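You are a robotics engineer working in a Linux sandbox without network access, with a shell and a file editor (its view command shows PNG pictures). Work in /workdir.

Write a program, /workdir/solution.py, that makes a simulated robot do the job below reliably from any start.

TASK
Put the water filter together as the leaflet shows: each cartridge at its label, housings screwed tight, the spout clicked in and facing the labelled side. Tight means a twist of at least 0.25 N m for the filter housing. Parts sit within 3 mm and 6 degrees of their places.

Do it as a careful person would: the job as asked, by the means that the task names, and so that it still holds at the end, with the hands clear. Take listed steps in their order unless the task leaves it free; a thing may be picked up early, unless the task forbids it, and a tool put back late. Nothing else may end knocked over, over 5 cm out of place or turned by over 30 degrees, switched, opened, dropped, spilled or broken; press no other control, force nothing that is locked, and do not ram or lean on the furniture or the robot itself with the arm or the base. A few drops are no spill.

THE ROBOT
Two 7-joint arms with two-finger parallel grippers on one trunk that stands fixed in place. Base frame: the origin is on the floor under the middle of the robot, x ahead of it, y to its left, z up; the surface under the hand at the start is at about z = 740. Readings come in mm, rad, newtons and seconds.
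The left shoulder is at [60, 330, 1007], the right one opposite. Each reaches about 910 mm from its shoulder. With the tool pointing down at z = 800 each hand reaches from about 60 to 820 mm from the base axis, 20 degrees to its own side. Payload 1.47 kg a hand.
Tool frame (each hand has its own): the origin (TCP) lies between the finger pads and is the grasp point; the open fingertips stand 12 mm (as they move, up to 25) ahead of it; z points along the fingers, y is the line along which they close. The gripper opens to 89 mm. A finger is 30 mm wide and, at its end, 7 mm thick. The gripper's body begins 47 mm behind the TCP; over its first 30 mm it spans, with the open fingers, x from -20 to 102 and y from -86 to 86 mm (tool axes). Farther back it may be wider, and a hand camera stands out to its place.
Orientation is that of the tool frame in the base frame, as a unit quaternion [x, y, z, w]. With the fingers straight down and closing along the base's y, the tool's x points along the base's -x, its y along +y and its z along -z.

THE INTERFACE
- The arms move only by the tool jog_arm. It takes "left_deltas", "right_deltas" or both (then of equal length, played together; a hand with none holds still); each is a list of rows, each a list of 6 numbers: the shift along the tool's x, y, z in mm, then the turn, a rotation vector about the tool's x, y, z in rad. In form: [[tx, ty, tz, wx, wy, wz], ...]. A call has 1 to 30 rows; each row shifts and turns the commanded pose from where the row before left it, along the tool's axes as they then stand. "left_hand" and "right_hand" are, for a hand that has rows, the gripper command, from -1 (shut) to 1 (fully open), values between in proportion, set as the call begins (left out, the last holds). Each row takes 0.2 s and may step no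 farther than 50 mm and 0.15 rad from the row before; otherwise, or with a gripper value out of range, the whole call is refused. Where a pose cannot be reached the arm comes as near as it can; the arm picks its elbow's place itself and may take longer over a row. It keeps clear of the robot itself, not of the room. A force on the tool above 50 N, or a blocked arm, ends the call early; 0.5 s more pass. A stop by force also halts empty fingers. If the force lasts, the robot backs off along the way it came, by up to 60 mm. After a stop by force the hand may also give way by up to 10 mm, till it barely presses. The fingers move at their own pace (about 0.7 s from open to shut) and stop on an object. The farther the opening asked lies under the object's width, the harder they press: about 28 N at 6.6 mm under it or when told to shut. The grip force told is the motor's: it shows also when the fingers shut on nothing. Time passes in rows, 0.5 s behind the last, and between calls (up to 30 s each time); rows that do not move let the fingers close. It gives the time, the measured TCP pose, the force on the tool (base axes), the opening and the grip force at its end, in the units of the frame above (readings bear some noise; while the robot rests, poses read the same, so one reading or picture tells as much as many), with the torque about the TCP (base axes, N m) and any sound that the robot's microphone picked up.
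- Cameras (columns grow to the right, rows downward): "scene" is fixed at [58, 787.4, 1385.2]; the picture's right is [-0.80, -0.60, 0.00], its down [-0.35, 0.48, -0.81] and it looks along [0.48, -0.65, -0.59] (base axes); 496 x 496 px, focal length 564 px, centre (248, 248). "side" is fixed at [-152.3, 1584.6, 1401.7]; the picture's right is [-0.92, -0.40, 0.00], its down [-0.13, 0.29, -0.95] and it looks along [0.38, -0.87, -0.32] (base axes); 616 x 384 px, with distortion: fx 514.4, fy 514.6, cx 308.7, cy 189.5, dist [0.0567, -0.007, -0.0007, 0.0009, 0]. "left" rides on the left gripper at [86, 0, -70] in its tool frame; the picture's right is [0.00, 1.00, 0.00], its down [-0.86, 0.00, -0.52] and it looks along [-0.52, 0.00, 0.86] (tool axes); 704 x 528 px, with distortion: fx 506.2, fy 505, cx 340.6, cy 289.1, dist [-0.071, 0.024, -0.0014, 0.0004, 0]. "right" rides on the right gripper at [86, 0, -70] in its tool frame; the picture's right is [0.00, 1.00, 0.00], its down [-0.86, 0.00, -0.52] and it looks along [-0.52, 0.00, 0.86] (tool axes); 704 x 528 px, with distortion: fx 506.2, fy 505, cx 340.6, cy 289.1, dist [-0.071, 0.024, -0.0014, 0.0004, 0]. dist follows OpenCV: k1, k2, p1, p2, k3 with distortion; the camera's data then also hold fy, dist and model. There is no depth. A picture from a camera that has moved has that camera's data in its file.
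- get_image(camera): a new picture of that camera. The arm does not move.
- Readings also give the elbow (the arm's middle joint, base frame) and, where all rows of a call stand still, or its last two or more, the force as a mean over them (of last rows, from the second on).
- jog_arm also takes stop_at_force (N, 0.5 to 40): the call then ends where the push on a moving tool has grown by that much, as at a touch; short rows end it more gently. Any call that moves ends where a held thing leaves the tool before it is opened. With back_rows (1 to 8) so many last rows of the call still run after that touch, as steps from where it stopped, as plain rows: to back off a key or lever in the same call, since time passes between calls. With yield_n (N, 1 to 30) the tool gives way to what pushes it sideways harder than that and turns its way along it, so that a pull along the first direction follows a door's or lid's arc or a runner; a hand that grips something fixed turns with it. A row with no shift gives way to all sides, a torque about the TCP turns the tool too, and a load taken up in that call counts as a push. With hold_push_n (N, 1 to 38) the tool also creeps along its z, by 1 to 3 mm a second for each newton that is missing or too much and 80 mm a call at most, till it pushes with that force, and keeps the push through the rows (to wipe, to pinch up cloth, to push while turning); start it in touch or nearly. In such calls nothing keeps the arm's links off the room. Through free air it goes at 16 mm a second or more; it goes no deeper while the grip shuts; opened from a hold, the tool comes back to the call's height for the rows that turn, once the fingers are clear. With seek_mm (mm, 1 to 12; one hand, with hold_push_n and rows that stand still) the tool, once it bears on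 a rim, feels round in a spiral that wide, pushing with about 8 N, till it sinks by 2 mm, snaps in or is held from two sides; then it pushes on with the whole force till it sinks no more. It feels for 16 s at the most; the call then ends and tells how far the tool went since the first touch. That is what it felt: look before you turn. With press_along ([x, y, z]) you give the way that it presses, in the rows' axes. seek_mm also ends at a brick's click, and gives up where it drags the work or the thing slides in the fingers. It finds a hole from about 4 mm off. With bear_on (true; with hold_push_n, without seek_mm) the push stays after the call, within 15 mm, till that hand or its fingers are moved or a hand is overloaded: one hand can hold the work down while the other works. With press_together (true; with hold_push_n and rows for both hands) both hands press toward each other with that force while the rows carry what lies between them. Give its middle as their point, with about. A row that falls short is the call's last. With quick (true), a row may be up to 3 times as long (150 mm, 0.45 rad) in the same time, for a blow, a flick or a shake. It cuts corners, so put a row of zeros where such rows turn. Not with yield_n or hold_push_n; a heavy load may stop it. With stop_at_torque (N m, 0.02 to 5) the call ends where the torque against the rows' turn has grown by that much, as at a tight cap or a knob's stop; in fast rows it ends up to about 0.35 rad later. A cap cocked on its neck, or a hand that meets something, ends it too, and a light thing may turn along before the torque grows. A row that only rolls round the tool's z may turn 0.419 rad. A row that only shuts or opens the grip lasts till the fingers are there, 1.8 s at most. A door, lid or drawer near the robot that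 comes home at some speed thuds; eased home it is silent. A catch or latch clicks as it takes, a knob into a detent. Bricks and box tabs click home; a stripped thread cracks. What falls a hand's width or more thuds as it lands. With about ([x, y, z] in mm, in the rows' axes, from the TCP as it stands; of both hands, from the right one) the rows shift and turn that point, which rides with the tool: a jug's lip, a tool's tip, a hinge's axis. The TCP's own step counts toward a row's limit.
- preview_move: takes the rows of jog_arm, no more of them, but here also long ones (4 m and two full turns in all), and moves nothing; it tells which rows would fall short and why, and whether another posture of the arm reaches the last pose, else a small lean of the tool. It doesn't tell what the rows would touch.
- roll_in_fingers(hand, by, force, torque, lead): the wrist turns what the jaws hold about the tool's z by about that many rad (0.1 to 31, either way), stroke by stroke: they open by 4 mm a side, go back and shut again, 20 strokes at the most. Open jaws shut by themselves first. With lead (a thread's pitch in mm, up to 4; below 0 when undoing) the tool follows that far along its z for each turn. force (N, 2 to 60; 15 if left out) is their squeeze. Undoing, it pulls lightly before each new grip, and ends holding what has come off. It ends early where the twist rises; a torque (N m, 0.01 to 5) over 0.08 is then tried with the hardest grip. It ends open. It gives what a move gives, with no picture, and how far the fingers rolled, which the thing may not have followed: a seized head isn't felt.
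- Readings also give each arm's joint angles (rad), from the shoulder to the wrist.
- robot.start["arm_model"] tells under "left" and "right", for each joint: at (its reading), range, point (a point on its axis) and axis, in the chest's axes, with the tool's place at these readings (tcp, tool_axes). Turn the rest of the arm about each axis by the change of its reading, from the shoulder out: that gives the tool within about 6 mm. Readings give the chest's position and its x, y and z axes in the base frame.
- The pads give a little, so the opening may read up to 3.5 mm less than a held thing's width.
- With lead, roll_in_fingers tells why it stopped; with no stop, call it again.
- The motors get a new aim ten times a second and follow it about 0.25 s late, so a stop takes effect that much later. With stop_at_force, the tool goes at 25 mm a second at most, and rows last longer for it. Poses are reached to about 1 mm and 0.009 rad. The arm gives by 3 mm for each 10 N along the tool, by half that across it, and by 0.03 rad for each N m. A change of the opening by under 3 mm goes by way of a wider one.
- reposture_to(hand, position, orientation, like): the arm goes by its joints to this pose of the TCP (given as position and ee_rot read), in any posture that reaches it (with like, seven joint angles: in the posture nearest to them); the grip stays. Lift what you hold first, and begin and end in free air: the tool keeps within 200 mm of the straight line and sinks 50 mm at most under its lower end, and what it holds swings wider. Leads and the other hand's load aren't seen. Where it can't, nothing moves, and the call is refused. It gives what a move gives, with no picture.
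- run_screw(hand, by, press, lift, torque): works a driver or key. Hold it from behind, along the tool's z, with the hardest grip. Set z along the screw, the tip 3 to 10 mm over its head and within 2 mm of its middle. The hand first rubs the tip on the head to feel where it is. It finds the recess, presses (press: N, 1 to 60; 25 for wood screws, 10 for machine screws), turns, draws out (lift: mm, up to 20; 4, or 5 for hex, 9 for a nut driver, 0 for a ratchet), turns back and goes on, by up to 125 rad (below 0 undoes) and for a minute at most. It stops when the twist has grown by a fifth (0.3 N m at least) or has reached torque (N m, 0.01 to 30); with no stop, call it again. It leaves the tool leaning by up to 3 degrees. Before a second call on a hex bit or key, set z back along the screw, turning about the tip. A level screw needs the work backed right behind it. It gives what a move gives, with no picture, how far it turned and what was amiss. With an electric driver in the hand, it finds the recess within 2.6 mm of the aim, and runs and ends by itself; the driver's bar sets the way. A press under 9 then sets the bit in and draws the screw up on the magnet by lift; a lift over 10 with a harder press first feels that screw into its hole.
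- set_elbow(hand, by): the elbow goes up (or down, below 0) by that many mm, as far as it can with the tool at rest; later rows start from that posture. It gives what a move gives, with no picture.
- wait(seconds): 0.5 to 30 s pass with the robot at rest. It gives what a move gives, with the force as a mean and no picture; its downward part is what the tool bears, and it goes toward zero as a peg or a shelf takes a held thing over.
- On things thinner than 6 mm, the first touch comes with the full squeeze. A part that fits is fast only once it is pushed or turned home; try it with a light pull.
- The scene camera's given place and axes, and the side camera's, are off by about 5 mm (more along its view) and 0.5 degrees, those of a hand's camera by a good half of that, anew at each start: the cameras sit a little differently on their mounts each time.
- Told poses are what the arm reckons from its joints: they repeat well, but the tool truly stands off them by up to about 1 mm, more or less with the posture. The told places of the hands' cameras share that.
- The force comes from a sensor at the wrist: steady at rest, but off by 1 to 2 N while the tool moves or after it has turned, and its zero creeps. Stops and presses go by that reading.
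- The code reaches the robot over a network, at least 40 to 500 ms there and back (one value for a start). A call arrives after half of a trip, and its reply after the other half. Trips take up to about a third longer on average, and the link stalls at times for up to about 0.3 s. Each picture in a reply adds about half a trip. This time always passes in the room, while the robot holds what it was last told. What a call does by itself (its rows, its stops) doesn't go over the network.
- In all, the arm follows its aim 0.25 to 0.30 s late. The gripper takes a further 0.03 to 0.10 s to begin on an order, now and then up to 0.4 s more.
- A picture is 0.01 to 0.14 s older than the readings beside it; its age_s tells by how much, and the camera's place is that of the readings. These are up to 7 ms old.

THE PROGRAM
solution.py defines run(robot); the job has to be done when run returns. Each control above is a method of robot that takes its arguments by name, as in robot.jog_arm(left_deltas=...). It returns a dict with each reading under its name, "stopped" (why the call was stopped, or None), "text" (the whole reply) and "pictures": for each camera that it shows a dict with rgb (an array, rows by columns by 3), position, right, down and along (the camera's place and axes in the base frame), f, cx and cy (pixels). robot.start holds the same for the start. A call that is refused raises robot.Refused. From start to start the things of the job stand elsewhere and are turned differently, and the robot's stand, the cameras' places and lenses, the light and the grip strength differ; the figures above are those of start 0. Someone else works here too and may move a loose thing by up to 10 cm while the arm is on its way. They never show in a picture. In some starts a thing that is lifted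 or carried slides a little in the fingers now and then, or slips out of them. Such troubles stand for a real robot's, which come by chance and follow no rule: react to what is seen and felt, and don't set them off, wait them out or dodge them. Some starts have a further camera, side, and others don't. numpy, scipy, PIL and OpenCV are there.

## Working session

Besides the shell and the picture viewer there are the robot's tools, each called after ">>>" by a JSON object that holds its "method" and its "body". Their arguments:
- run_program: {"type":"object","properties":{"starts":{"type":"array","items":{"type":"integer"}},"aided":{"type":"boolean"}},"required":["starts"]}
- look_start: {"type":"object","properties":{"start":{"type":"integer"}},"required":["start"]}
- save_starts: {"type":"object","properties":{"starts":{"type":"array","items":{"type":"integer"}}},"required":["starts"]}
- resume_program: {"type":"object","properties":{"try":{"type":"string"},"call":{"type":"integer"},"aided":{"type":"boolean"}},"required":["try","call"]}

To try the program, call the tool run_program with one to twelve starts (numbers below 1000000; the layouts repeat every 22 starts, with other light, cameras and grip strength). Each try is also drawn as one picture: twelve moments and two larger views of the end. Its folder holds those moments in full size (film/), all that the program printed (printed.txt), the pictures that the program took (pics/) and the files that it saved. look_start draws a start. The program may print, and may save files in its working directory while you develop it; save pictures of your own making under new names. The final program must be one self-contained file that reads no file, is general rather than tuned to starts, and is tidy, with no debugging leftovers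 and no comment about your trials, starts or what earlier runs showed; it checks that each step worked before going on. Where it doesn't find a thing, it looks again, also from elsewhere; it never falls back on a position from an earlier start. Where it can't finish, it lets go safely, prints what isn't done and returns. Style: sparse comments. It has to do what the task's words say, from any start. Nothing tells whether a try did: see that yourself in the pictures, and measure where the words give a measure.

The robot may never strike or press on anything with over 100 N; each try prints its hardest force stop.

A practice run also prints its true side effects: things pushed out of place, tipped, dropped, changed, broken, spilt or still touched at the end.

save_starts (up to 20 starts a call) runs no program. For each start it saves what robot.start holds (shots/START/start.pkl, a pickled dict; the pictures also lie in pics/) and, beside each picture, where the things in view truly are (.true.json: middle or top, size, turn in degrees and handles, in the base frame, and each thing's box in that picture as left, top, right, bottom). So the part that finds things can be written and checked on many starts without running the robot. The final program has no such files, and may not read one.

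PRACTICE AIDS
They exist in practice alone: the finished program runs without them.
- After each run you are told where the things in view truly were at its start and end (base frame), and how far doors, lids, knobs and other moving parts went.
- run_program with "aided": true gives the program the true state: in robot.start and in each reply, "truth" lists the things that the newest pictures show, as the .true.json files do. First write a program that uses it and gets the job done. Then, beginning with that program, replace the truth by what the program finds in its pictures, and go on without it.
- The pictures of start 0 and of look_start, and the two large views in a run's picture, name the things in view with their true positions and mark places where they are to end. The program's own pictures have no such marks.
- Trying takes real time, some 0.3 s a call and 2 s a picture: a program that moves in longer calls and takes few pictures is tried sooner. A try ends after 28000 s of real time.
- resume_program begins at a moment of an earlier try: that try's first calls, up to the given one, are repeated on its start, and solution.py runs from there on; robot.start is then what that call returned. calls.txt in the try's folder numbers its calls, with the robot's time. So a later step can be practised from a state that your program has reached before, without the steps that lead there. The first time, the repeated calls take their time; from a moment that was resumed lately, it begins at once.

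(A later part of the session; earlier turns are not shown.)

```bash
cd /workdir && cat src/d_kinds.py src/e_arm.py
```

```text
# ---------------------------------------------------------------- parts


@dataclass
class Hold:
    """A grip on a point of a part: so far behind the fingertips, across this width, asking for this opening."""
    point: tuple
    bite: float
    width: float
    asked: float = 0

    @property
    def opening(self):
        return self.width + 18


@dataclass(eq=False)
class Kind:
    name: str
    shape: Shape
    middle: float
    core: list  # points that show its tint
    tint: callable
    rests: list  # ways to rest on the floor, upright first
    holds: list
    side_holds: list = ()
    seat: float = 0  # height of its foot over the base's foot when it is put in
    entry: float = 0  # height over the seat at which it is still free
    slack: float = 3.5  # height over the seat from which it may be let go
    sway: tuple = (0.5, 1, 0)  # degrees by which it may turn in the fingers
    yaws: range = range(0, 360, 5)
    proof: float = 0.42  # share of its outline that must be seen


def rest(middle, tilt, height):
    return shift(height * Z) @ turn(tilt * DEG * Y) @ shift(-middle * Z)


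def is_dark(red, blue, light):
    return (light < -0.75) & (red > -0.11) & (red < 0.3)


def is_pale(red, blue, light):
    return (red > -0.08) & (red < 0.25) & (red - blue > -0.04) & (light > -1)


def is_glassy(red, blue, light):
    return (blue - red > 0) | (red < -0.08)


def is_orange(red, blue, light):
    return (red > 0.22) & (red - blue > 0.45)


def is_dark_spot(red, blue, light, size=51):
    return (light < -0.85) & (light < cv2.morphologyEx(light, cv2.MORPH_CLOSE, np.ones((size, size))) - 0.45)


def is_by_dark_line(red, blue, light):
    return cv2.dilate(is_dark_spot(red, blue, light, 25).astype(np.uint8), np.ones((5, 5))) > 0


def cartridge(name, tint):
    return Kind(name + " cartridge", CARTRIDGE, 52.5, lattice((-9, 9), (-9, 9), (15, 50, 85)), tint,
                rests=[UPRIGHT, rest(52.5, 90, 20.7)], yaws=range(0, 180, 6), seat=50, entry=30,
                holds=[Hold((0, 0, 79), 24, 41.5), Hold((0, 0, 92), 15, 41.5)],
                side_holds=[Hold((0, 0, 76), 10, 41.5)])


UPRIGHT = np.eye(4)
SEALS = Kind("seal", SEAL, 2, 27 * ring(12) + 2 * Z, is_by_dark_line,
             rests=[shift(8 * Z), UPRIGHT], seat=32, entry=22, slack=9, sway=(2, 3, 0), proof=0.55,
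             holds=[Hold((0, 0, 2), 4.5, 58, 54), Hold((0, 0, 2), 1.5, 58, 54)])
SEDIMENT = cartridge("sediment", is_pale)
CARBON = cartridge("carbon", is_dark)
MINERAL = cartridge("mineral", is_orange)
BUNGS = Kind("bung", BUNG, 14, np.vstack([10 * ring(4) + 14 * Z, 22 * Z]), lambda red, blue, light: blue - red > 0.35,
             rests=[UPRIGHT, rest(14, 60, 15.5), rest(14, 127, 15)], yaws=range(0, 360, 20),
             seat=143, entry=24, holds=[Hold((0, 0, 23), 4.5, 13.9)], side_holds=[Hold((0, 0, 14), 4.5, 33.5)])
HOUSINGS = Kind("housing", HOUSING, 70, np.outer((35, 55, 75, 95), Z), is_glassy,
                rests=[UPRIGHT, rest(70, 90, 29.3)], yaws=range(0, 180, 5), seat=45.5, entry=138,
                holds=[Hold((0, 0, 122), 22, 58.8), Hold((0, 0, 132), 12, 58.8)],
                side_holds=[Hold((0, 0, 100), 17, 57)])
SPOUTS = Kind("spout", SPOUT, 100, [(75, 0, 139)], is_dark_spot, rests=[shift((-75, 0, 3))], proof=0.4,
              seat=34, entry=32, sway=(1, 1, 0.4), holds=[Hold((46, 0, 182), 24, 10.5)])
BASES = Kind("base", BASE, 35, [(x, -48, 16) for x in BOSSES], lambda *colour: 3 * is_orange(*colour),
             rests=[UPRIGHT], yaws=range(-150, -29, 2), holds=[])


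@dataclass(eq=False)
class Thing:
    shape: Shape
    pose: np.ndarray
    kind: Kind = None
    examined: bool = False

    @property
    def foot(self):
        return self.pose[:3, 3]

    @property
    def axis(self):
        return self.pose[:3, 2]

    @property
    def middle(self):
        return apply(self.pose, self.kind.middle * Z)

    @property
    def skin(self):
        return apply(self.pose, self.shape.skin)

    @property
    def upright(self):
        return self.axis[2] > 0.9

    @property
    def spins(self):
        """Whether it is the same however it is turned about the vertical."""
        return abs(self.axis[2]) > 0.99 and self.kind not in (SPOUTS, BASES)

    @property
    def yaw(self):
        if self.kind is SEALS and not self.spins:
            return heading(self.axis)
        return heading(self.pose[:3, 1]) - np.pi / 2

    def play(self, across, up):
        """The ways in which a resting thing may differ from where it is taken to be."""
        sway = {SEALS: (3, 3, 0), SPOUTS: (1.5, 1.5, 5), BASES: (0, 0, across / 5)}.get(
            self.kind, (0, 0, 0) if self.spins else (0, 3, 5))
        return freedom((across, across, up), sway, turn(self.yaw * Z))

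    def plays(self, across, up):
        return [self.play(across, up), self.play(3 * across, 2 * up)]

    @property
    def rests(self):
        """The way of resting that is one step nearer to upright, and the present one."""
        now = np.argmin([abs(way[2, 2] - self.axis[2]) for way in self.kind.rests])
        return self.kind.rests[max(now - 1, 0):now + 1]

    def tinted(self, views, others):
        """Whether it shows its colour; a housing has that of whatever is behind it."""
        seen = []
        for view in views if self.kind not in (HOUSINGS, BASES, SPOUTS) else ():
            core = apply(self.pose, self.kind.core)
            at = view.index(view.project(core[view.unhidden(core, others)]))
            seen += list(self.kind.tint(*cv2.split(view.colour))[at][view.open[at] > 0])
        return not seen or np.mean(seen) > 0.35

    def flipped(self):
        """The same thing, lying with its ends swapped."""
        pose = turn((self.yaw + np.pi) * Z) @ min(self.kind.rests, key=lambda way: abs(way[2, 2] + self.axis[2]))
        return replace(self, pose=shift(self.middle - apply(pose, self.kind.middle * Z)) @ pose)

    def distance(self, points):
        return self.shape.distance(apply(inv(self.pose), points))

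    def overlaps(self, other):
        return norm(self.middle - other.middle) < 25 or min(self.distance(other.skin).min(),
                                                            other.distance(self.skin).min()) < -6


# ---------------------------------------------------------------- arms

DOWN = np.diag([-1.0, 1, -1, 1])
MOUNT = shift((86, 0, -70)) @ turn((-0.426, -0.426, 1.5291))
UPPER_ARM, FOREARM, FULL_REACH = 297.7, 351.2, 640
ROLL_LIMIT = 2.75
Posture = namedtuple("Posture", "wrist elbow roll bend")


def tool_pose(at, yaw, lean=0.0):
    """Fingers down, turned by yaw; a positive lean lowers the camera's side."""
    return shift(at) @ turn(yaw * Z) @ turn(-lean * Y) @ DOWN


def at_height(pose, height):
    return shift((height - pose[2, 3]) * Z) @ pose


def jaw_points(opening):
    return np.vstack([finger_points(opening), finger_points(opening) * (1, -1, 1)])


@cache
def body_points(opening):
    """Points on the hand behind its fingers, with some room to spare, in the tool frame."""
    knuckles = max(62, 48 + opening / 2)
    return np.vstack([lattice((-25, 0, 25), np.linspace(-knuckles, knuckles, 7), (-44, -80)),
                      lattice((62, 85, 108), (-30, 0, 30), [-42]),
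                      lattice((50, 85, 122), (-30, 0, 30), (-75, -110)),
                      lattice([-85], (-28, 28), (-95, -150))]
                     + [ring(10) * (46, 58, 0) - back * Z for back in range(75, 300, 36)])


class Arm:
    def __init__(self, robot, name, scene):
        self.robot, self.name, self.scene = robot, name, scene
        self.side = 1 if name == "left" else -1
        self.shoulder = np.array([60, 330 * self.side, 1007.0])
        self.mount, self.white = MOUNT, None
        self.biases = [np.zeros(3)]
        self.reading, self.model = robot.start, robot.start["arm_model"][name]
        self.aim = self.pose

    @property
    def pose(self):
        position = self.reading[self.name + "_position"] + np.median(self.biases, 0)
        return shift(position) @ turn(Rotation.from_quat(self.reading[self.name + "_ee_rot"]).as_rotvec())

    @property
    def opening(self):
        return self.reading[self.name + "_opening"]

    @property
    def angles(self):
        return np.array(self.reading[self.name + "_joint angles"])

    def look(self):
        picture = self.robot.get_image(camera=self.name)["pictures"][self.name]
        tool = camera_pose(picture) @ inv(MOUNT)
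        self.biases.append(tool[:3, 3] - self.reading[self.name + "_position"])
        return View(picture, tool @ self.mount, tool, self.opening, self.white)

    def calibrate(self, views):
        """Finds how the camera sits from the open fingers in its views, and gives the views anew."""
        close = [View(view.picture, MOUNT, np.eye(4)) for view in views]
        error, share = fit(Fingers(), np.eye(4), close, freedom((4, 4, 7), (0.5, 0.5, 0.5), MOUNT), MOUNT[:3, 3])
        if share > 0.4:
            self.mount = inv(error) @ MOUNT
        self.white = np.median([view.white for view in views], 0)
        return [View(view.picture, view.tool @ self.mount, view.tool, OPEN, self.white) for view in views]

    def posture(self, pose):
        """How the arm stands for a tool pose, with its elbow up."""
        along = pose[:3, 2]
        neck = pose[:3, 3] - 247 * along - self.shoulder
        hinge = unit(cross(Z, pose[:3, 3] - 120 * along - self.shoulder))
        for _ in range(3):
            outward = unit(cross(along, hinge))
            wrist = neck - 76 * outward
            span = norm(wrist)
            rise = np.arcsin(wrist[2] / span) + np.arccos(
                np.clip((UPPER_ARM**2 + span**2 - FOREARM**2) / (2 * UPPER_ARM * span), -1, 1))
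            elbow = UPPER_ARM * (np.cos(rise) * unit(wrist * (1, 1, 0)) + np.sin(rise) * Z)
            across = unit(cross(Z, wrist))
            hinge = cross(unit(wrist - elbow + 0.226 * cross(across, wrist - elbow)), along)
            sense = np.sign(unit(hinge) @ across + 0.35)
            hinge *= sense
        roll = np.arctan2(cross(pose[:3, 0], outward) @ along, pose[:3, 0] @ outward)
        return Posture(wrist + self.shoulder, elbow + self.shoulder, roll, sense * norm(hinge))

    def strain(self, pose):
        """Near 0 for an easy pose, more toward the arm's limits, and infinite beyond them."""
        wrist, _, roll, bend = self.posture(pose)
        span, near = norm(wrist - self.shoulder), norm((wrist - self.shoulder)[:2])
        if span > FULL_REACH or near < 150 or wrist[0] < 150 or abs(roll) > ROLL_LIMIT or bend < 0.45:
            return np.inf
        excess = (span - 610) / 15, (240 - near) / 30, (abs(roll) - 2.3) * 3, (0.65 - bend) * 8
        return sum(max(0, e) for e in excess) + 0.05 * abs(roll)

    def within_reach(self, pose):
        """The pose, moved toward or away from the shoulder as far as the arm needs it."""
        for _ in range(30):
            wrist = self.posture(pose).wrist - self.shoulder
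            if norm(wrist) < FULL_REACH and norm(wrist[:2]) > 150:
                break
            pose = shift(unit(wrist * (1, 1, 0)) * (-8 if norm(wrist[:2]) > 150 else 8)) @ pose
        return pose

    def sweep(self, start, end, step=45):
        """Poses that lead straight from start to end, turning the way that the wrist allows."""
        swing = np.cross(start[:3, 2], end[:3, 2])
        swing = unit(swing) * np.arctan2(norm(swing), start[:3, 2] @ end[:3, 2])
        twist = rotvec_of(inv(turn(swing) @ start) @ end)[2]
        way = end[:3, 3] - start[:3, 3]

        def between(twist, parts):
            return [shift(t * way) @ turn(t * swing, start[:3, 3]) @ start @ turn(t * twist * Z) for t in parts]

        def winding(twist):
            return abs(np.unwrap([self.posture(pose).roll for pose in between(twist, np.linspace(0, 1, 7))])).max()

        if abs(twist) + norm(swing) > 0.15 or norm(way[:2]) > 40:
            twist = min((twist, twist - np.copysign(2 * np.pi, twist), twist + np.copysign(2 * np.pi, twist)),
                        key=lambda t: max(winding(t), 3.0))
        pace = max(norm(way) / step, np.hypot(twist, norm(swing)) / 0.14)
        strides = np.r_[0.4, np.ones(int(pace + 0.2)), 0.4] if pace > 1 else np.ones(1)
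        return between(twist, np.cumsum(strides) / strides.sum())

    def rows(self, start, poses):
        steps = [inv(a) @ b for a, b in zip([start] + poses, poses)]
        return [np.r_[step[:3, 3], rotvec_of(step)].tolist() for step in steps]

    def path(self, waypoints, step=45):
        return [pose for a, b in zip([self.aim] + waypoints, waypoints) for pose in self.sweep(a, b, step)]

    def can_follow(self, waypoints):
        """Whether the joints get along the waypoints calmly, and the arm stays clear of the robot."""
        path, angles = self.path(waypoints), self.angles
        low, high = np.transpose(self.model["range"])
        for pose in path:
            before, angles = angles, self.follow(angles, pose, raise_elbow=True)
            if abs(angles - before).max() > 0.5 or min(*(angles - low), *(high - angles), angles[5] - 0.25) < 0.05:
                return False
        picked = [path[i] for i in np.unique(np.linspace(0, len(path) - 1, 30).astype(int))]
        try:
            return "short" not in self.robot.preview_move(**{self.name + "_deltas": self.rows(self.aim, picked)})["text"]
        except self.robot.Refused:
            return False

    def chain(self, angles):
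        """The tool's pose, its Jacobian (in metres) and the elbow at these joint angles."""
        model, pose, axes, points = self.model, shift(self.robot.start["chest position"]), [], []
        for change, axis, point in zip(angles - model["at"], np.array(model["axis"]), np.array(model["point"])):
            axes.append(pose[:3, :3] @ axis)
            points.append(apply(pose, point))
            pose = pose @ turn(change * axis, point)
        tool = pose @ shift(model["tcp"]) @ turn(rotvec_of(np.transpose(model["tool_axes"])))
        return tool, np.c_[np.cross(axes, tool[:3, 3] - points) / 1000, axes].T, points[3]

    def follow(self, angles, pose, raise_elbow=False):
        """The joint angles at a pose nearby, reached with the least motion as the arm does it."""
        upper_arm = raise_elbow * (np.arange(7) == 2)
        angles = angles - upper_arm * angles.clip(-0.1, 0.1)
        for _ in range(3):
            tool, jacobian, _ = self.chain(angles)
            jacobian[:, upper_arm] = 0
            error = np.r_[(pose - tool)[:3, 3] / 1000, rotvec_of(pose @ inv(tool))]
            angles = angles + 0.8 * jacobian.T @ np.linalg.solve(jacobian @ jacobian.T + 1e-4 * np.eye(6), error)
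        return angles

    def awkwardness(self, angles, path):
        """0 if all along the path the elbow stays up and off the wall, and the joints off their stops."""
        worst = 0
        for pose in path:
            angles = self.follow(angles, pose)
            elbow = self.chain(angles)[2]
            astray = max(norm(elbow - self.posture(pose).elbow) / 20 - 7, 30 * (0.4 - angles[5]),
                         *(10 * abs(angles[::2]) - (24, 12, 24, 27)))
            worst = max(worst, 2 * (self.scene.wall + 85 - elbow[1]), min(astray, 20))
        return worst

    def place_elbow(self, path):
        """Swings the elbow, with the tool at rest, to where it suits the path ahead."""
        options = [(self.awkwardness(self.angles, path) - 2, [])]
        for way in np.outer((1, -1), np.linalg.svd(self.chain(self.angles)[1])[2][-1]) if options[0][0] > 0 else ():
            swing = [self.angles]
            while len(swing) < 12:
                idle = np.linalg.svd(self.chain(swing[-1])[1])[2][-1]
                way = idle * np.sign(idle @ way)
                swing.append(self.follow(swing[-1] + 0.5 * way, self.pose))
                before, after = (self.chain(angles)[2][1] - self.scene.wall for angles in swing[-2:])
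                if abs(swing[-1]).max() > 3 or after < min(before, 70):
                    break
                options.append((self.awkwardness(swing[-1], [self.pose] + path) + 0.2 * len(swing), swing[1:]))
        awkwardness, swing = min(options, key=lambda option: option[0])
        if awkwardness > 50:
            raise Setback(f"there is no room for the {self.name} elbow")
        for angles in swing:
            self.reading = self.robot.reposture_to(hand=self.name, position=self.reading[self.name + "_position"],
                                                   orientation=self.reading[self.name + "_ee_rot"], like=angles.tolist())
            self.aim = self.pose

    def jog(self, rows, opening=None, **options):
        """Plays rows and tells why they were stopped, if they were."""
        if opening is not None:
            options[self.name + "_hand"] = float(np.clip(2 * opening / OPEN - 1, -1, 1))
        for first in range(0, len(rows), 30):
            batch = rows[first:first + 30]
            self.reading = self.robot.jog_arm(**{self.name + "_deltas": batch}, **options)
            for row in batch:
                self.aim = self.aim @ shift(row[:3]) @ turn(row[3:])
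            error = inv(self.aim) @ self.pose
            if self.reading["stopped"] or norm(error[:3, 3]) > 3 or norm(rotvec_of(error)) > 0.02:
                self.aim = self.pose
            else:
                self.aim = self.aim @ shift(0.3 * error[:3, 3]) @ turn(0.3 * rotvec_of(error))
            if self.reading["stopped"]:
                return self.reading["stopped"]
        return None

    def move(self, *waypoints, opening=None, step=45):
        stopped = self.jog(self.rows(self.aim, self.path(list(waypoints), step)), opening)
        if stopped or norm((self.pose - waypoints[-1])[:3, 3]) > 15:
            raise Setback(f"the {self.name} arm did not get where it was sent ({stopped or 'out of reach'})")

    def cruise(self, *waypoints, opening=None, then=()):
        """A long move through free air, with the elbow placed for it and for the poses that follow."""
        self.place_elbow(self.path([*waypoints, *then]))
        self.move(*waypoints, opening=opening)
        self.place_elbow(self.path(list(then)))

    def feel(self, goal, force=5, step=5):
        """Goes slowly toward goal and tells whether it touched something on the way."""
        return bool(self.jog(self.rows(self.aim, self.path([goal], step)), stop_at_force=force))

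    def wriggle(self, depth, about):
        """Goes down while turning to and fro about a point, so that a close fit cannot bind."""
        count = int(depth / 0.8)
        turns = np.copysign(0.06, self.posture(self.aim).roll) * np.minimum(np.arange(count + 1), 22 - np.arange(count + 1))
        self.jog(self.rows(self.aim, [shift(-0.8 * i * Z) @ turn(turns[i] * Z, about) @ self.aim
                                      for i in range(1, count + 1)]), stop_at_force=12)

    def settle(self, goal, point=np.zeros(3)):
        """Goes to goal, and trims until a point that rides with the tool is well placed."""
        self.move(goal, step=15)
        for _ in range(2):
            error = apply(goal, point) - apply(self.pose, point)
            if norm(error[:2]) < 0.8:
                break
            self.move(shift(0.7 * error) @ self.aim)

    def screw(self, angle, torque, pitch):
        """Turns what stands between the fingers, and tells whether it came to that torque."""
        self.reading = self.robot.roll_in_fingers(hand=self.name, by=angle, force=25, torque=torque, lead=pitch)
        self.aim = self.pose
        return "torque asked for" in (self.reading["stopped"] or "")

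    def unwind(self):
        """Turns the wrist away from its stop."""
        self.place_elbow([self.pose])
        excess = self.angles[6] - np.clip(self.angles[6], -2.1, 2.1)
        if excess:
            self.jog([[0, 0, 0, 0, 0, self.side * excess / 6]] * 6)

    def grip(self, opening):
        self.jog([[0.0] * 6], opening)
```

```bash
cd /workdir && cat src/f_scene.py src/g_plan.py
```

```text
# ---------------------------------------------------------------- the scene

TABLE, TABLE_HALF_WIDTH = 740, 595


class Scene:
    """What lies where, as last seen."""

    def __init__(self):
        self.base = self.board = self.spout = None
        self.loose = []

    @property
    def wall(self):
        """The y of the wall at the table's right end."""
        return self.board.foot[1] - TABLE_HALF_WIDTH if self.board else -np.inf

    def floor(self, points):
        if self.board is None:
            return np.full(len(points), TABLE + BOARD.slab[2])
        on_board = (abs(apply(inv(self.board.pose), points)[:, :2]) < BOARD.slab[:2]).all(1)
        return TABLE + BOARD.slab[2] * on_board

    def backdrop(self, points):
        """The height of the leaflet, which leans back behind the board, or else of the floor."""
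        if self.board is None:
            return self.floor(points)
        along, behind, _ = apply(inv(self.board.pose), points).T
        return self.floor(points) + (abs(along) < 225) * (1.4 * (behind - 158)).clip(0, 280)

    def ceiling(self, points, margin, part=None):
        """The height of what stands under each point, save part; loose things are taken as wider by margin."""
        height, low, high = self.backdrop(points), points.min(0), points.max(0)
        for thing in self.others(part):
            skin, reach = thing.skin, 30 if thing is self.base else margin
            skin = skin[((skin > low - reach) & (skin < high + reach))[:, :2].all(1)]
            if len(skin):
                height = np.maximum(height, ((cdist(points[:, :2], skin[:, :2]) < reach) * skin[:, 2]).max(1))
        return height

    def crowding(self, arm, pose, opening, part=None):
        """0 for a hand in free air, more the closer it comes to things, and infinite if it might touch them."""
        wrist, elbow = arm.posture(pose)[:2]
        joints = np.linspace(wrist, elbow, 5)[:3, None] + 60 * np.vstack([ring(8), -Z])
        body = np.vstack([apply(pose, body_points(opening)), *joints])
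        hand = np.vstack([body, apply(pose, jaw_points(opening))])
        to_base = self.base.distance(hand)
        gaps = [10 * (hand[:, 2] - self.backdrop(hand)).min(), hand[:, 1].min() - self.wall - 15,
                to_base[:len(body)].min() - 4, 3 * to_base.min() - 4]
        gaps += [4 * thing.distance(body).min() if thing is part else thing.distance(hand).min() - 5
                 for thing in self.loose if cdist(hand, [thing.middle]).min() < thing.kind.middle + 100]
        return np.exp(np.divide(gaps, -10)).sum() * 3 if min(gaps) > 0 else np.inf

    def free_spots(self, part):
        """Level places with room around them, the best for this part first."""
        spots = apply(self.board.pose, lattice(np.arange(-400, 401, 40), np.arange(-310, 30, 40), [0]))
        spots[:, 2] = self.floor(spots)
        level = np.all([self.floor(spots + 42 * way) == spots[:, 2] for way in ring(8)], 0)
        room = np.min([thing.distance(spots + 15 * Z) for thing in self.loose + [self.base] if thing is not part], 0)
        merit = room.clip(0, 120) - 0.15 * norm(spots - part.middle, axis=1)
        return [spots[i] for i in np.argsort(-merit) if level[i] and room[i] > 55]

    def parts(self, kind):
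        return [thing for thing in self.loose if thing.kind is kind]

    def others(self, thing):
        return [other for other in self.loose + [self.base, self.spout] if other and other is not thing]

    def find(self, kind, views, count):
        """Up to count things of this kind that are not known yet."""
        if kind is BASES:
            area = (380, -350), (760, 450)
        else:
            area = (215, self.wall + 15), self.board.foot + (155, TABLE_HALF_WIDTH - 10, 0)
        known = self.others(self.base if kind is BASES else None)
        rated, found, sure = [], [], []
        for way in kind.rests[:2]:
            tried = []
            rests = [way] if Thing(kind.shape, way, kind).spins else [turn(yaw * DEG * Z) @ way for yaw in kind.yaws]
            for score, pose in scan(kind, rests, views, *area, self.floor, known + sure) if len(sure) < count else ():
                part = Thing(kind.shape, pose, kind)
                if len(tried) > count + 5 or score < 0.12:
                    break
                if all(norm(part.middle - middle) > 22 for middle in tried):
                    tried.append(part.middle)
                    part.pose, share = fit(kind.shape, pose, views, part.play(5, 1), part.middle, known)
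                    on_top = (part.skin[:, 2] - self.backdrop(part.skin)).min() > -12
                    if share > kind.proof and on_top and part.tinted(views, known):
                        rated.append((score * share, share, part))
            found, sure = [], []
            for _, share, part in sorted(rated, key=lambda entry: -entry[0]):
                if len(found) < count and not any(map(part.overlaps, known + found)):
                    found.append(part)
                    sure += [part] * bool(share > 0.6)
        return found

    def find_base(self, views):
        for base in self.find(BASES, views, 1):
            self.base = self.base or base
            self.base.pose = base.pose
            if self.board is None:
                guess = at_height(base.pose @ shift(20 * Y), TABLE)
                self.board = Thing(BOARD, fit(BOARD, guess, views, freedom((10, 10, 0), (0, 0, 1)), base.foot)[0])
            return True
        return False

    def read_labels(self, views):
        """The cartridge that belongs on each boss: its label has its colour."""
        colours = []
        for x in BOSSES:
            label = apply(self.base.pose, lattice(np.arange(x - 28, x + 29, 4), [-48], np.arange(8, 25, 2)))
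            facing = [view for view in views if apply(inv(self.base.pose), view.eye)[1] < -150]
            spots = [view.index(view.project(label)) for view in facing]
            seen = [view.colour[at][(view.open > view.cover(self.loose))[at]] for view, at in zip(facing, spots)]
            if sum(map(len, seen)) < 40:
                return None
            colours.append(np.median(np.vstack(seen), 0))
        red, blue, light = np.transpose(colours)
        orange = np.argmax(red - blue)
        black = min((i for i in range(3) if i != orange), key=lambda i: light[i])
        return [MINERAL if i == orange else CARBON if i == black else SEDIMENT for i in range(3)]

    def refit(self, thing, views, plays, focus=None, also=(), proof=None):
        """Updates where a thing is, within the narrowest play that fits about as well as any.

        Tells whether it was seen, or gives None if it is out of sight.
        """
        others = self.others(thing) + list(also)
        if max(view.exposure(thing, others) for view in views) < (0.2 if focus is None else 0.1):
            return None
        fits = [fit(thing.shape, thing.pose, views, play, thing.middle if focus is None else focus, others, focus)
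                for play in plays]
        pose, share = fits[np.argmax([share - 0.06 * i for i, (_, share) in enumerate(fits)])]
        seen = bool(share > (proof or thing.kind.proof) and replace(thing, pose=pose).tinted(views, others))
        if seen:
            thing.pose = pose
        return seen


# ---------------------------------------------------------------- planning

HIGH, LIFT, NEAR = 1090, 50, 220
LEANS = np.array([0, 4, -4, 8, -8, 12, -12, 16, -16]) * DEG
SIDE_LEANS = np.array([2, 8, 14, 20, 26, 32, 38, 44, 50]) * DEG


@dataclass
class Plan:
    cost: float
    arm: Arm
    part: Thing
    hold: Hold
    held: np.ndarray  # the part's pose in the tool frame
    take: np.ndarray  # the tool's poses where it grips and where it lets go
    give: np.ndarray = None
    aside: bool = False  # whether it ends on a free spot rather than at a seat

    @property
    def load(self):
        return apply(self.held, self.part.shape.skin)

    def suits(self, rest):
        """Whether the hand stays steep enough when it lets the part rest in that way."""
        return (rest @ inv(self.held))[2, 2] < -0.42


def ranked(plans):
    return sorted((plan for plan in plans if plan.cost < np.inf), key=lambda plan: plan.cost)


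def spun(pose, about):
    return [turn(yaw * DEG * Z, about) @ pose for yaw in range(0, 360, 15)]


class Planner:
    def __init__(self, scene, arms):
        self.scene, self.arms = scene, arms

    def parking(self, arm):
        return tool_pose((340, max(450 * arm.side, self.scene.wall + 190), HIGH), 55 * DEG * arm.side, -14 * DEG)

    def lifted(self, pose, opening, load=(), part=None, margin=35):
        """The pose, raised until the hand and its load pass over everything but part."""
        points = apply(pose, np.vstack([jaw_points(opening), body_points(opening), np.reshape(load, (-1, 3))]))
        return shift(max(0, (self.scene.ceiling(points, margin, part) + 32 - points[:, 2]).max()) * Z) @ pose

    def route(self, arm, start, goal, *hand):
        """Waypoints that lead up from start, across, and end over goal."""
        start, goal = self.lifted(start, *hand), self.lifted(goal, *hand)
        across = arm.sweep(start, goal)[:-1]
        heights = [self.lifted(pose, *hand, margin=120)[2, 3] for pose in across]
        heights = [min(max(heights[:i + 1]), max(heights[i:])) for i in range(len(across))]
        across = [arm.within_reach(at_height(pose, height)) for pose, height in zip(across, heights)]
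        return [arm.within_reach(self.lifted(pose, *hand)) for pose in (start, *across, goal)]

    def effort(self, arm, pose):
        other = self.parking(self.arms[arm is self.arms[0]])[:2, 3]
        apart = min(norm(apply(pose, back * Z)[:2] - other) for back in (0, -250))
        return arm.strain(pose) if apart > 250 else np.inf

    def rated(self, arm, poses, opening, part=None, load=(), count=3):
        """The few easiest of these tool poses, each after its cost."""
        costs = np.array([self.effort(arm, pose) + 2 * (1 + pose[2, 2]) ** 2 for pose in poses])
        for i in np.flatnonzero(costs < np.inf):
            costs[i] += self.scene.crowding(arm, poses[i], opening, part)
        rated = []
        for i in np.argsort(costs):
            if costs[i] < np.inf and len(rated) < count:
                cost = costs[i] + self.effort(arm, self.lifted(shift(LIFT * Z) @ poses[i], opening, load, part=part))
                rated += [(cost, poses[i])] if cost < np.inf else []
        return sorted(rated, key=lambda entry: entry[0])

    def workable(self, plan):
        there = self.route(plan.arm, plan.arm.aim, plan.take, plan.hold.opening)
        onward = self.route(plan.arm, shift(LIFT * Z) @ plan.take, plan.give, plan.hold.opening, plan.load, plan.part)
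        return plan.arm.can_follow([*there, plan.take, *onward, plan.give])

    def grasps(self, part):
        """Ways to take a part, the cheapest first."""
        kind, plans = part.kind, []
        if part.upright:
            styles = product([part], kind.holds, [0] if part.spins else (0, np.pi), LEANS)
        else:
            ways = [part, part.flipped()] if part.shape is CARTRIDGE else [part]
            styles = [(way, hold, facing, lean if facing else -lean)
                      for way, hold, facing, lean in product(ways, kind.side_holds, (0, np.pi), SIDE_LEANS)]
        for (way, hold, facing, lean), arm in product(styles, self.arms):
            point = apply(way.pose, hold.point)
            take = tool_pose(point, way.yaw + facing, lean) @ shift((hold.bite - fingertip(hold.width)) * Z)
            held, takes = inv(take) @ way.pose, spun(take, point) if part.spins else [take]
            if kind is SEALS and part.spins:  # the fingers must miss the rails that it lies on
                takes = [take for take in takes if abs(take[:3, 1] @ self.scene.board.pose[:3, 0]) > 0.82]
            extra = 5 * abs(lean) + facing + 2 * kind.holds.index(hold) if part.upright else 0
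            plans += [Plan(cost + extra, arm, part, hold, held, take)
                      for cost, take in self.rated(arm, takes, hold.opening, part, apply(held, part.shape.skin))[:1]]
        return ranked(plans)

    def deliveries(self, grasps, goal):
        """Plans that bring a part to goal with these grasps, the cheapest first."""
        plans = []
        for plan in grasps:
            part = plan.part
            if plans and part.upright and plans[0].cost <= plan.cost:
                break
            give = shift(part.kind.slack * Z) @ goal @ inv(plan.held)
            gives = spun(give, goal[:3, 3]) if replace(part, pose=goal).spins else [give]
            plans = ranked(plans + [replace(plan, cost=plan.cost + cost, give=give)
                                    for cost, give in self.rated(plan.arm, gives, plan.hold.opening, part, plan.load)])
        return plans

    def prospect(self, part, pose, seat):
        """The cost of the next move toward its seat, were the part to rest at pose."""
        was, part.pose = part.pose, pose
        plans = [plan for plan in self.grasps(part) if plan.suits(part.rests[0])]
        if part.upright and seat is not None:
            plans = self.deliveries(plans, seat)
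        part.pose = was
        return plans[0].cost if plans else np.inf

    def relocation(self, part, seat=None, away_from=()):
        """A plan to set a part down on a free spot from which it can go on: more nearly upright, or else turned."""
        spots = [spot for spot in self.scene.free_spots(part)
                 if all(norm((spot - point)[:2]) > NEAR for point in away_from)
                 and any(300 < norm((spot - arm.shoulder)[:2]) < 630 for arm in self.arms
                         if seat is None or norm((seat[:3, 3] - arm.shoulder)[:2]) < 660)]
        for rest in part.rests:
            grasps, offers = [plan for plan in self.grasps(part) if plan.suits(rest)], []
            for spot in spots if grasps else ():
                goals = spun(shift(spot) @ rest, spot)[::24 if replace(part, pose=rest).spins else 2]
                for goal in goals:
                    plans = self.deliveries(grasps, goal)
                    onward = self.prospect(part, goal, seat) if plans else np.inf
                    if onward < np.inf:
                        offers.append([replace(plan, cost=plan.cost + onward, aside=True) for plan in plans[:8]])
                if len(offers) >= 3 * len(goals):
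                    break
            for plan in ranked(sum(offers, []))[:30]:
                if part.upright or self.workable(plan):
                    return plan
        return None

    def advance(self, parts, seat):
        """A plan that brings one of these parts to its seat, or else stands it up or hands it over."""
        direct = ranked(plan for part in parts if part.upright for plan in self.deliveries(self.grasps(part), seat))
        detours = (self.relocation(part, seat) for part in sorted(parts, key=lambda part: part.upright)
                   if part.kind.side_holds)
        return direct[0] if direct else next(filter(None, detours), None)

    def clearing(self, parts, seat):
        """A plan that sets aside a neighbour which keeps these parts from their seat."""
        scene, everything = self.scene, self.scene.loose
        points = [seat[:3, 3]] + [part.middle for part in parts]
        gaps = {thing: min(norm((thing.middle - point)[:2]) for point in points)
                for thing in everything if thing.kind.side_holds and thing not in parts}
        neighbours = sorted((thing for thing in gaps if gaps[thing] < NEAR), key=gaps.get)
        for i, thing in enumerate(neighbours):
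            scene.loose = [other for other in everything if other not in neighbours[:i + 1]]
            helps = self.advance(parts, seat)
            scene.loose = everything
            plan = helps and self.relocation(thing, away_from=points)
            if plan:
                return plan
        return None

    def viewpoint(self, point, bearing):
        """An arm and a pose from which its camera sees a point, from as near to that bearing as can be."""
        for off, distance, lean, arm in product((0, 25, -25, 50, -50, 90, -90), (230, 300, 370), (10, 0, -12), self.arms):
            pose = tool_pose(point, bearing + np.pi + off * DEG, lean * DEG) @ shift(-apply(MOUNT, distance * Z))
            if self.effort(arm, pose) + self.scene.crowding(arm, pose, OPEN) < 4 and self.lifted(pose, OPEN)[2, 3] < pose[2, 3] + 1:
                return arm, pose
        raise Setback("no arm gets a view of that place")
```

```bash
cd /workdir && cat src/h_job.py
```

```text
# ---------------------------------------------------------------- the job

VIEWPOINTS = (((400, 70, 10), (600, 40, 20), (620, 270, 90), (560, 400, 40), (400, 250, 90)),
              ((470, 0, 60), (560, 120, 170), (600, 420, 130), (420, 420, 30), (340, 150, 30)),
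              ((360, 30, 20), (620, 170, 30), (560, 330, 180), (450, 380, 250), (450, 100, 200)))
PITCH, THREAD_DEPTH, TIGHT = 3, 9, 0.45
NUDGES = np.vstack([0 * X, 0 * X, 1.6 * ring(4), 3 * ring(6)])


@dataclass
class Step:
    kind: Kind
    x: float
    height: float = None  # of its part's foot, once that is seen in place
    left_there: bool = False

    def __str__(self):
        return self.kind.name + (f" at place {BOSSES.index(self.x) + 1}" if self.x in BOSSES else "")


class Job:
    def __init__(self, robot):
        self.robot, self.scene = robot, Scene()
        self.arms = [Arm(robot, name, self.scene) for name in HANDS]
        self.planner = Planner(self.scene, self.arms)
        self.further_viewpoints = cycle(VIEWPOINTS[1:])
        self.steps = [Step(kind, x) for kinds in ([SEALS] * 3, (SEDIMENT, CARBON, MINERAL), [BUNGS] * 3, [HOUSINGS] * 3)
                      for kind, x in zip(kinds, BOSSES)] + [Step(SPOUTS, SOCKET)]
        self.todo = list(self.steps)
        self.labels = self.carrying = None

    def seat(self, step):
        return self.scene.base.pose @ shift((step.x, 0, step.kind.seat)) @ turn(-np.pi / 2 * Z)

    def record(self, step, height):
        """Notes at what height the part of this step is on the base, if it is there."""
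        step.height, shape, spout = height, BASE, self.steps[-1]
        for placed in self.steps:
            if placed.height is not None and placed is not spout:
                shape = shape.joined(placed.kind.shape, placed.x, placed.height)
        self.scene.base.shape = shape
        self.scene.spout = None if spout.height is None else Thing(SPOUT, self.seat(spout), SPOUTS)

    # ---- getting about

    def make_way(self, arm):
        for other in self.arms:
            parking = self.planner.parking(other)
            if other is not arm and norm(other.pose - parking) > 10:
                other.cruise(*self.planner.route(other, other.aim, parking, OPEN))

    def travel(self, arm, goal, opening):
        """Brings the hand over goal; an empty one opens on the way."""
        self.make_way(arm)
        start, load = (shift(LIFT * Z) @ arm.aim, self.carrying.load) if self.carrying else (arm.aim, ())
        route = self.planner.route(arm, start, goal, opening, load)
        arm.move(route[0], step=15)
        self.check_grip()
        arm.cruise(*route[1:], opening=None if self.carrying else opening, then=[goal])
        self.check_grip()

    def descend(self, arm, goal):
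        arm.move(at_height(goal, max(arm.aim[2, 3], goal[2, 3])), step=15)
        if arm.feel(goal) and arm.feel(goal):
            raise Setback(f"something is in the way of the {arm.name} hand")

    def rise(self, arm):
        arm.move(*[arm.within_reach(at_height(arm.aim, z)) for z in np.linspace(arm.aim[2, 3], HIGH, 9)[1:]], step=20)

    # ---- looking

    def look_for_base(self):
        left = self.arms[0]
        views = [arm.look() for arm in self.arms]
        left.unwind()
        for x, y, yaw in (400, 200, 15), (480, 260, 25), (360, 330, 30), (440, 140, 10):
            if self.scene.find_base(views):
                return self.arms[1].unwind()
            left.cruise(tool_pose((x, y, HIGH), yaw * DEG, -5 * DEG))
            views = [left.look()]
        raise Setback("the filter base is not to be seen")

    def look_around(self, viewpoints):
        views = []
        for arm, other in self.arms, self.arms[::-1]:
            other.cruise(self.planner.parking(other))
            fresh = []
            for x, aside, yaw in viewpoints:
                at = np.array([x, max(self.scene.board.foot[1] + aside * arm.side, self.scene.wall + 220), HIGH])
                poses = [arm.within_reach(tool_pose(at, (yaw + more) * DEG * arm.side, -12 * DEG))
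                         for more in range(0, 120, 10)]
                arm.cruise(next(pose for pose in poses if abs(arm.posture(pose).roll) < 2.55), opening=OPEN)
                fresh.append(arm.look())
            views += arm.calibrate(fresh)
        return views

    def survey(self):
        """Finds the base and the parts that are still needed, from further places while some are missing."""
        scene, views = self.scene, []
        if scene.base is None:
            self.look_for_base()
        for viewpoints in VIEWPOINTS[0], next(self.further_viewpoints):
            views += self.look_around(viewpoints)
            scene.base.pose = at_height(scene.base.pose, *scene.floor([scene.base.foot]))
            if not scene.refit(scene.base, views, scene.base.plays(5, 1)) and not scene.find_base(views):
                continue
            scene.loose = [thing for thing in scene.loose if scene.refit(thing, views, thing.plays(3, 1)) is not False]
            missing = 0
            for kind in BUNGS, HOUSINGS, MINERAL, CARBON, SEALS, SEDIMENT, SPOUTS:
                count = sum(step.kind is kind and step.height is None for step in self.todo) - len(scene.parts(kind))
                found = scene.find(kind, views, count)
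                scene.loose += found
                missing += count - len(found)
            self.labels = self.labels or scene.read_labels(views)
            if self.labels and not missing:
                break
        if not self.labels:
            raise Setback("the labels are not to be seen")
        for step, kind in zip(self.steps[3:6], self.labels):
            step.kind = kind

    def view_of(self, point, bearing):
        arm, pose = self.planner.viewpoint(point, bearing)
        self.travel(arm, pose, OPEN)
        return arm.look()

    def in_place(self, step, arm=None, highest=3.5):
        """Tells by sight whether the part of this step is in place; a seal that hangs askew is loose again."""
        scene, kind = self.scene, step.kind
        depth = THREAD_DEPTH * (kind is HOUSINGS)
        for bearing in ([None] if arm else []) + [np.pi, 0]:
            self.record(step, kind.seat)
            view = arm.look() if bearing is None else self.view_of(apply(self.seat(step), kind.middle * Z), bearing)
            self.record(step, None)
            self.sight_base(step, view, Thing(kind.shape, self.seat(step)))
            seat = self.seat(step)
            part = Thing(kind.shape, shift(-depth / 2 * Z) @ seat, kind)
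            seen = scene.refit(part, [view], [freedom((1, 1, 2 + depth / 3))], proof=0.85 if kind is SEALS else None)
            *aside, above = part.foot - seat[:3, 3]
            if seen and norm(aside) < 3.5 and -4 - depth < above < highest:
                self.record(step, kind.seat - depth * (above < -depth / 2))
                return True
            for way in ring(8) if kind is SEALS else ():
                part.pose = seat @ shift(10 * Z) @ turn(16 * DEG * way)
                if scene.refit(part, [view], [freedom((2, 2, 2), (6, 6, 0))], proof=0.85) and not part.spins:
                    scene.loose.append(part)
                    return False
        return False

    def sight_base(self, step, view, part):
        base = self.scene.base
        if self.scene.refit(base, [view], base.plays(2.5, 1), self.seat(step)[:3, 3], [part]) is False:
            raise Setback("the base is no longer where it was seen")

    def sight_part(self, part, view):
        """Updates where a loose part and its neighbours are, and tells whether the part is in sight."""
        scene = self.scene
        seen = scene.refit(part, [view], part.plays(3, 1))
        near = [thing for thing in scene.loose if 0 < norm(thing.middle - part.middle) < NEAR
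                and view.exposure(thing, scene.others(thing)) > 0.7]
        gone = [thing for thing in near if not scene.refit(thing, [view], thing.plays(3, 1), proof=0.3)]
        gone += [part] if seen is False else []
        scene.loose = [thing for thing in scene.loose if thing not in gone]
        if gone:
            raise Setback(f"a {gone[-1].kind.name} is no longer where it was seen")
        return seen

    def sight_load(self, view):
        """Updates how the carried part sits in the fingers, where it may have slid down or swung."""
        plan = self.carrying
        part, kind, closing = replace(plan.part, pose=view.tool @ plan.held), plan.part.kind, view.tool[:3, 1]
        shape, swing = (SpoutCone(), 2) if plan.hold in SPOUTS.holds else (part.shape, 6)
        others, level = self.scene.others(part), turn((heading(closing) - np.pi / 2) * Z)
        pads = apply(view.tool, (fingertip(plan.hold.width) - plan.hold.bite / 2) * Z)
        fits = [fit(shape, part.pose, [view], freedom((1, 0.5, 1.5), kind.sway, level), part.middle, others)]
        for drop, pitch in product(np.arange(0, plan.hold.bite + 15, 8), range(-3, 4)) if fits[0][1] < 0.8 else ():
            slid = turn(pitch * swing * DEG * closing, pads) @ shift(-drop * Z) @ part.pose
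            pose, share = fit(shape, slid, [view], freedom((2, 0.5, 4), (kind.sway[0], swing / 2, 0), level), pads, others)
            fits.append((pose, share - 0.08))
        pose, share = max(fits, key=lambda entry: entry[1])
        if share > kind.proof - 0.08:
            part.pose, plan.held = pose, inv(view.tool) @ pose
        return part

    def examine(self, part):
        """Looks at a part from several sides; of a lying bung or housing that also tells which end is its top."""
        views = [self.view_of(part.middle, part.yaw + bearing * DEG) for bearing in (90, 180, 270)]
        self.scene.refit(part, views, part.plays(3, 3))
        if part.kind is not SPOUTS:
            shape, others = BUNG if part.kind is BUNGS else HOUSING_CLOSE_UP, self.scene.others(part)
            part.pose = max(part, part.flipped(), key=lambda way: sum(
                fit(shape, way.pose, [view], way.play(3, 1), way.middle, others)[1] for view in views)).pose
        if not self.scene.refit(part, views, part.plays(3, 1)):
            self.scene.loose.remove(part)
            raise Setback(f"a {part.kind.name} is no longer where it was seen")
        part.examined = True

    # ---- handling

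    def check_grip(self):
        plan = self.carrying
        if plan and abs(plan.arm.opening - plan.hold.width) > 2.8:
            if plan.arm.opening < plan.hold.width:
                self.carrying = None
            raise Setback(f"the {plan.part.kind.name} is not properly in the fingers")

    def pick(self, plan):
        arm, part, opening = plan.arm, plan.part, plan.hold.opening
        part.pose = plan.take @ plan.held
        hover = shift((part.skin[:, 2].max() + 15 - apply(plan.take, jaw_points(opening))[:, 2].min()) * Z)
        self.travel(arm, plan.take, opening)
        self.sight_part(part, arm.look())
        self.descend(arm, hover @ part.pose @ inv(plan.held))
        if not self.sight_part(part, arm.look()):
            raise Setback(f"the {part.kind.name} is hidden")
        take = part.pose @ inv(plan.held)
        arm.settle(hover @ take)
        arm.feel(take, 4, 4)
        if norm((arm.pose - take)[:3, 3]) > 4:
            raise Setback(f"the fingers met something by the {part.kind.name}")
        arm.grip(plan.hold.asked)
        self.carrying = replace(plan, held=inv(arm.pose) @ part.pose)
        self.carrying.held[1, 3] = plan.held[1, 3]
        self.scene.loose.remove(part)
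        self.check_grip()

    def aligned(self, goal):
        """The tool pose, turned as little as may be, that has the carried part at goal."""
        arm, held = self.carrying.arm, self.carrying.held
        if self.carrying.part.kind is SPOUTS:
            return goal @ inv(held)
        now = arm.aim @ held
        return shift(goal[:3, 3] - now[:3, 3]) @ turn(np.cross(now[:3, 2], goal[:3, 2]), now[:3, 3]) @ arm.aim

    def release(self):
        plan, self.carrying = self.carrying, None
        arm, part = plan.arm, plan.part
        part.pose = arm.pose @ plan.held
        arm.grip(plan.hold.opening - 4)
        clear = part.skin[:, 2].max() + 25 - apply(arm.aim, jaw_points(plan.hold.opening))[:, 2].min()
        arm.move(arm.within_reach(shift(clear * Z) @ arm.aim), step=12)

    def set_down(self, goal):
        plan = self.carrying
        self.travel(plan.arm, goal @ inv(plan.held), plan.hold.opening)
        self.sight_load(plan.arm.look())
        self.descend(plan.arm, shift(25 * Z) @ self.aligned(goal))
        self.sight_load(plan.arm.look())
        plan.arm.move(at_height(self.aligned(goal), plan.arm.aim[2, 3]))
        plan.arm.feel(shift(-12 * Z) @ self.aligned(goal), 4, 2)
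        self.release()
        self.scene.loose.append(plan.part)

    def relocate(self, plan):
        part = plan.part
        goal = shift(-part.kind.slack * Z) @ plan.give @ plan.held
        self.pick(plan)
        self.set_down(goal)
        part.pose = shift((part.foot - goal[:3, 3]) * (1, 1, 0)) @ goal
        if not self.scene.refit(part, [plan.arm.look()], part.plays(3, 1)):
            self.sight_part(part, self.view_of(part.middle, 0))

    def insert(self, step):
        plan, kind = self.carrying, step.kind
        arm = plan.arm

        def sight():
            view = arm.look()
            self.sight_base(step, view, self.sight_load(view))

        def gap():
            return (arm.pose @ plan.held - self.seat(step))[2, 3]

        self.travel(arm, plan.give, plan.hold.opening)
        sight()
        self.descend(arm, shift(kind.entry * Z) @ self.aligned(self.seat(step)))
        for nudge in NUDGES:
            sight()
            goal = shift(nudge) @ self.aligned(self.seat(step))
            arm.settle(at_height(goal, arm.aim[2, 3]), plan.held[:3, 3])
            if kind is SEALS:
                return arm.wriggle(gap() - kind.slack, self.seat(step)[:3, 3])
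            arm.feel(at_height(arm.aim, goal[2, 3] - 10), 6, 2.5)
            self.check_grip()
            if abs(gap()) > kind.slack:
                sight()
            if gap() < kind.slack:
                return
            arm.move(shift(12 * Z) @ arm.aim, step=6)
        raise Setback(f"the {step} does not go in")

    def bring(self, step):
        """Puts a part in, first standing it up, handing it over or clearing the way as needed."""
        for _ in range(8):
            seat = self.seat(step)
            parts = self.scene.parts(step.kind)
            parts = [part for part in parts if norm(part.foot - seat[:3, 3]) < 30] or parts
            plan = parts and (self.planner.advance(parts, seat) or self.planner.clearing(parts, seat))
            if not plan:
                break
            if plan.part.kind in (BUNGS, HOUSINGS) and not (plan.part.upright or plan.part.ends_told):
                self.tell_ends(plan.part)
            elif plan.aside:
                self.relocate(plan)
            else:
                self.pick(plan)
                self.insert(step)
                return plan.arm
        raise Setback(f"no {step.kind.name} is in " + ("reach" if parts else "sight"))

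    def tighten(self, step):
        cap = apply(self.seat(step), 144 * Z)
        options = [(cost + norm(arm.aim[:3, 3] - cap) / 200, pose, arm) for arm in self.arms
                   for cost, pose in self.planner.rated(arm, spun(tool_pose(cap, 0), cap), 74)]
        if not options:
            raise Setback(f"no hand gets over the {step}")
        _, pose, arm = min(options, key=lambda option: option[0])
        self.travel(arm, pose, 74)
        self.sight_base(step, arm.look(), Thing(SEAL, self.seat(step)))
        self.descend(arm, shift(apply(self.seat(step), 144 * Z) - cap) @ pose)
        tight = arm.screw(31, TIGHT, PITCH) or arm.screw(15, TIGHT, PITCH)
        arm.grip(74)
        arm.move(shift(55 * Z) @ arm.aim, step=15)
        arm.unwind()
        if not tight:
            raise Setback(f"the {step} does not get tight")
        return arm

    def click(self):
        """Pushes the spout home, and tries it with a light pull."""
        arm = self.carrying.arm
        for force in 10, 18, 28:
            arm.feel(shift(-15 * Z) @ arm.aim, force, 1.5)
            pushed = arm.aim
            fast = arm.feel(shift(12 * Z) @ pushed, 6, 1)
            self.check_grip()
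            arm.feel(pushed, 4, 1.5)
            if fast:
                return
        raise Setback("the spout does not click in")

    def perform(self, step):
        kind = step.kind
        if step.height is None and not (step.left_there and self.in_place(step)):
            arm = self.bring(step)
            if kind is SPOUTS:
                self.click()
            self.release()
            step.left_there = True
            if not self.in_place(step, arm):
                raise Setback(f"the {step} is not seen in place")
        if kind is HOUSINGS and not self.in_place(step, self.tighten(step), -THREAD_DEPTH / 2):
            raise Setback(f"the {step} is not screwed down")

    def free_hands(self):
        """Puts a carried part back where it was taken from, and lifts both hands."""
        if self.carrying:
            try:
                self.set_down(self.carrying.part.pose)
            except (Setback, self.robot.Refused):
                if self.carrying:
                    self.carrying.arm.feel(at_height(self.carrying.arm.aim, TABLE))
                    self.release()
        for arm in self.arms:
            arm.grip(min(OPEN, arm.opening + 12))
            self.rise(arm)

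    def work(self):
        failures, surveyed = 0, False
        while self.todo and failures < 7:
            try:
                if not surveyed:
                    if failures:
                        self.free_hands()
                    self.survey()
                    surveyed = True
                self.perform(self.todo[0])
                self.todo.pop(0)
                failures = 0
            except (Setback, self.robot.Refused) as trouble:
                print(f"{self.todo[0]}: {trouble}")
                failures, surveyed = failures + 1, False


def run(robot):
    job = Job(robot)
    job.work()
    try:
        job.free_hands()
    except (Setback, robot.Refused) as trouble:
        print(trouble)
    print("Not done: " + ", ".join(map(str, job.todo)) if job.todo else "The filter is assembled.")
```

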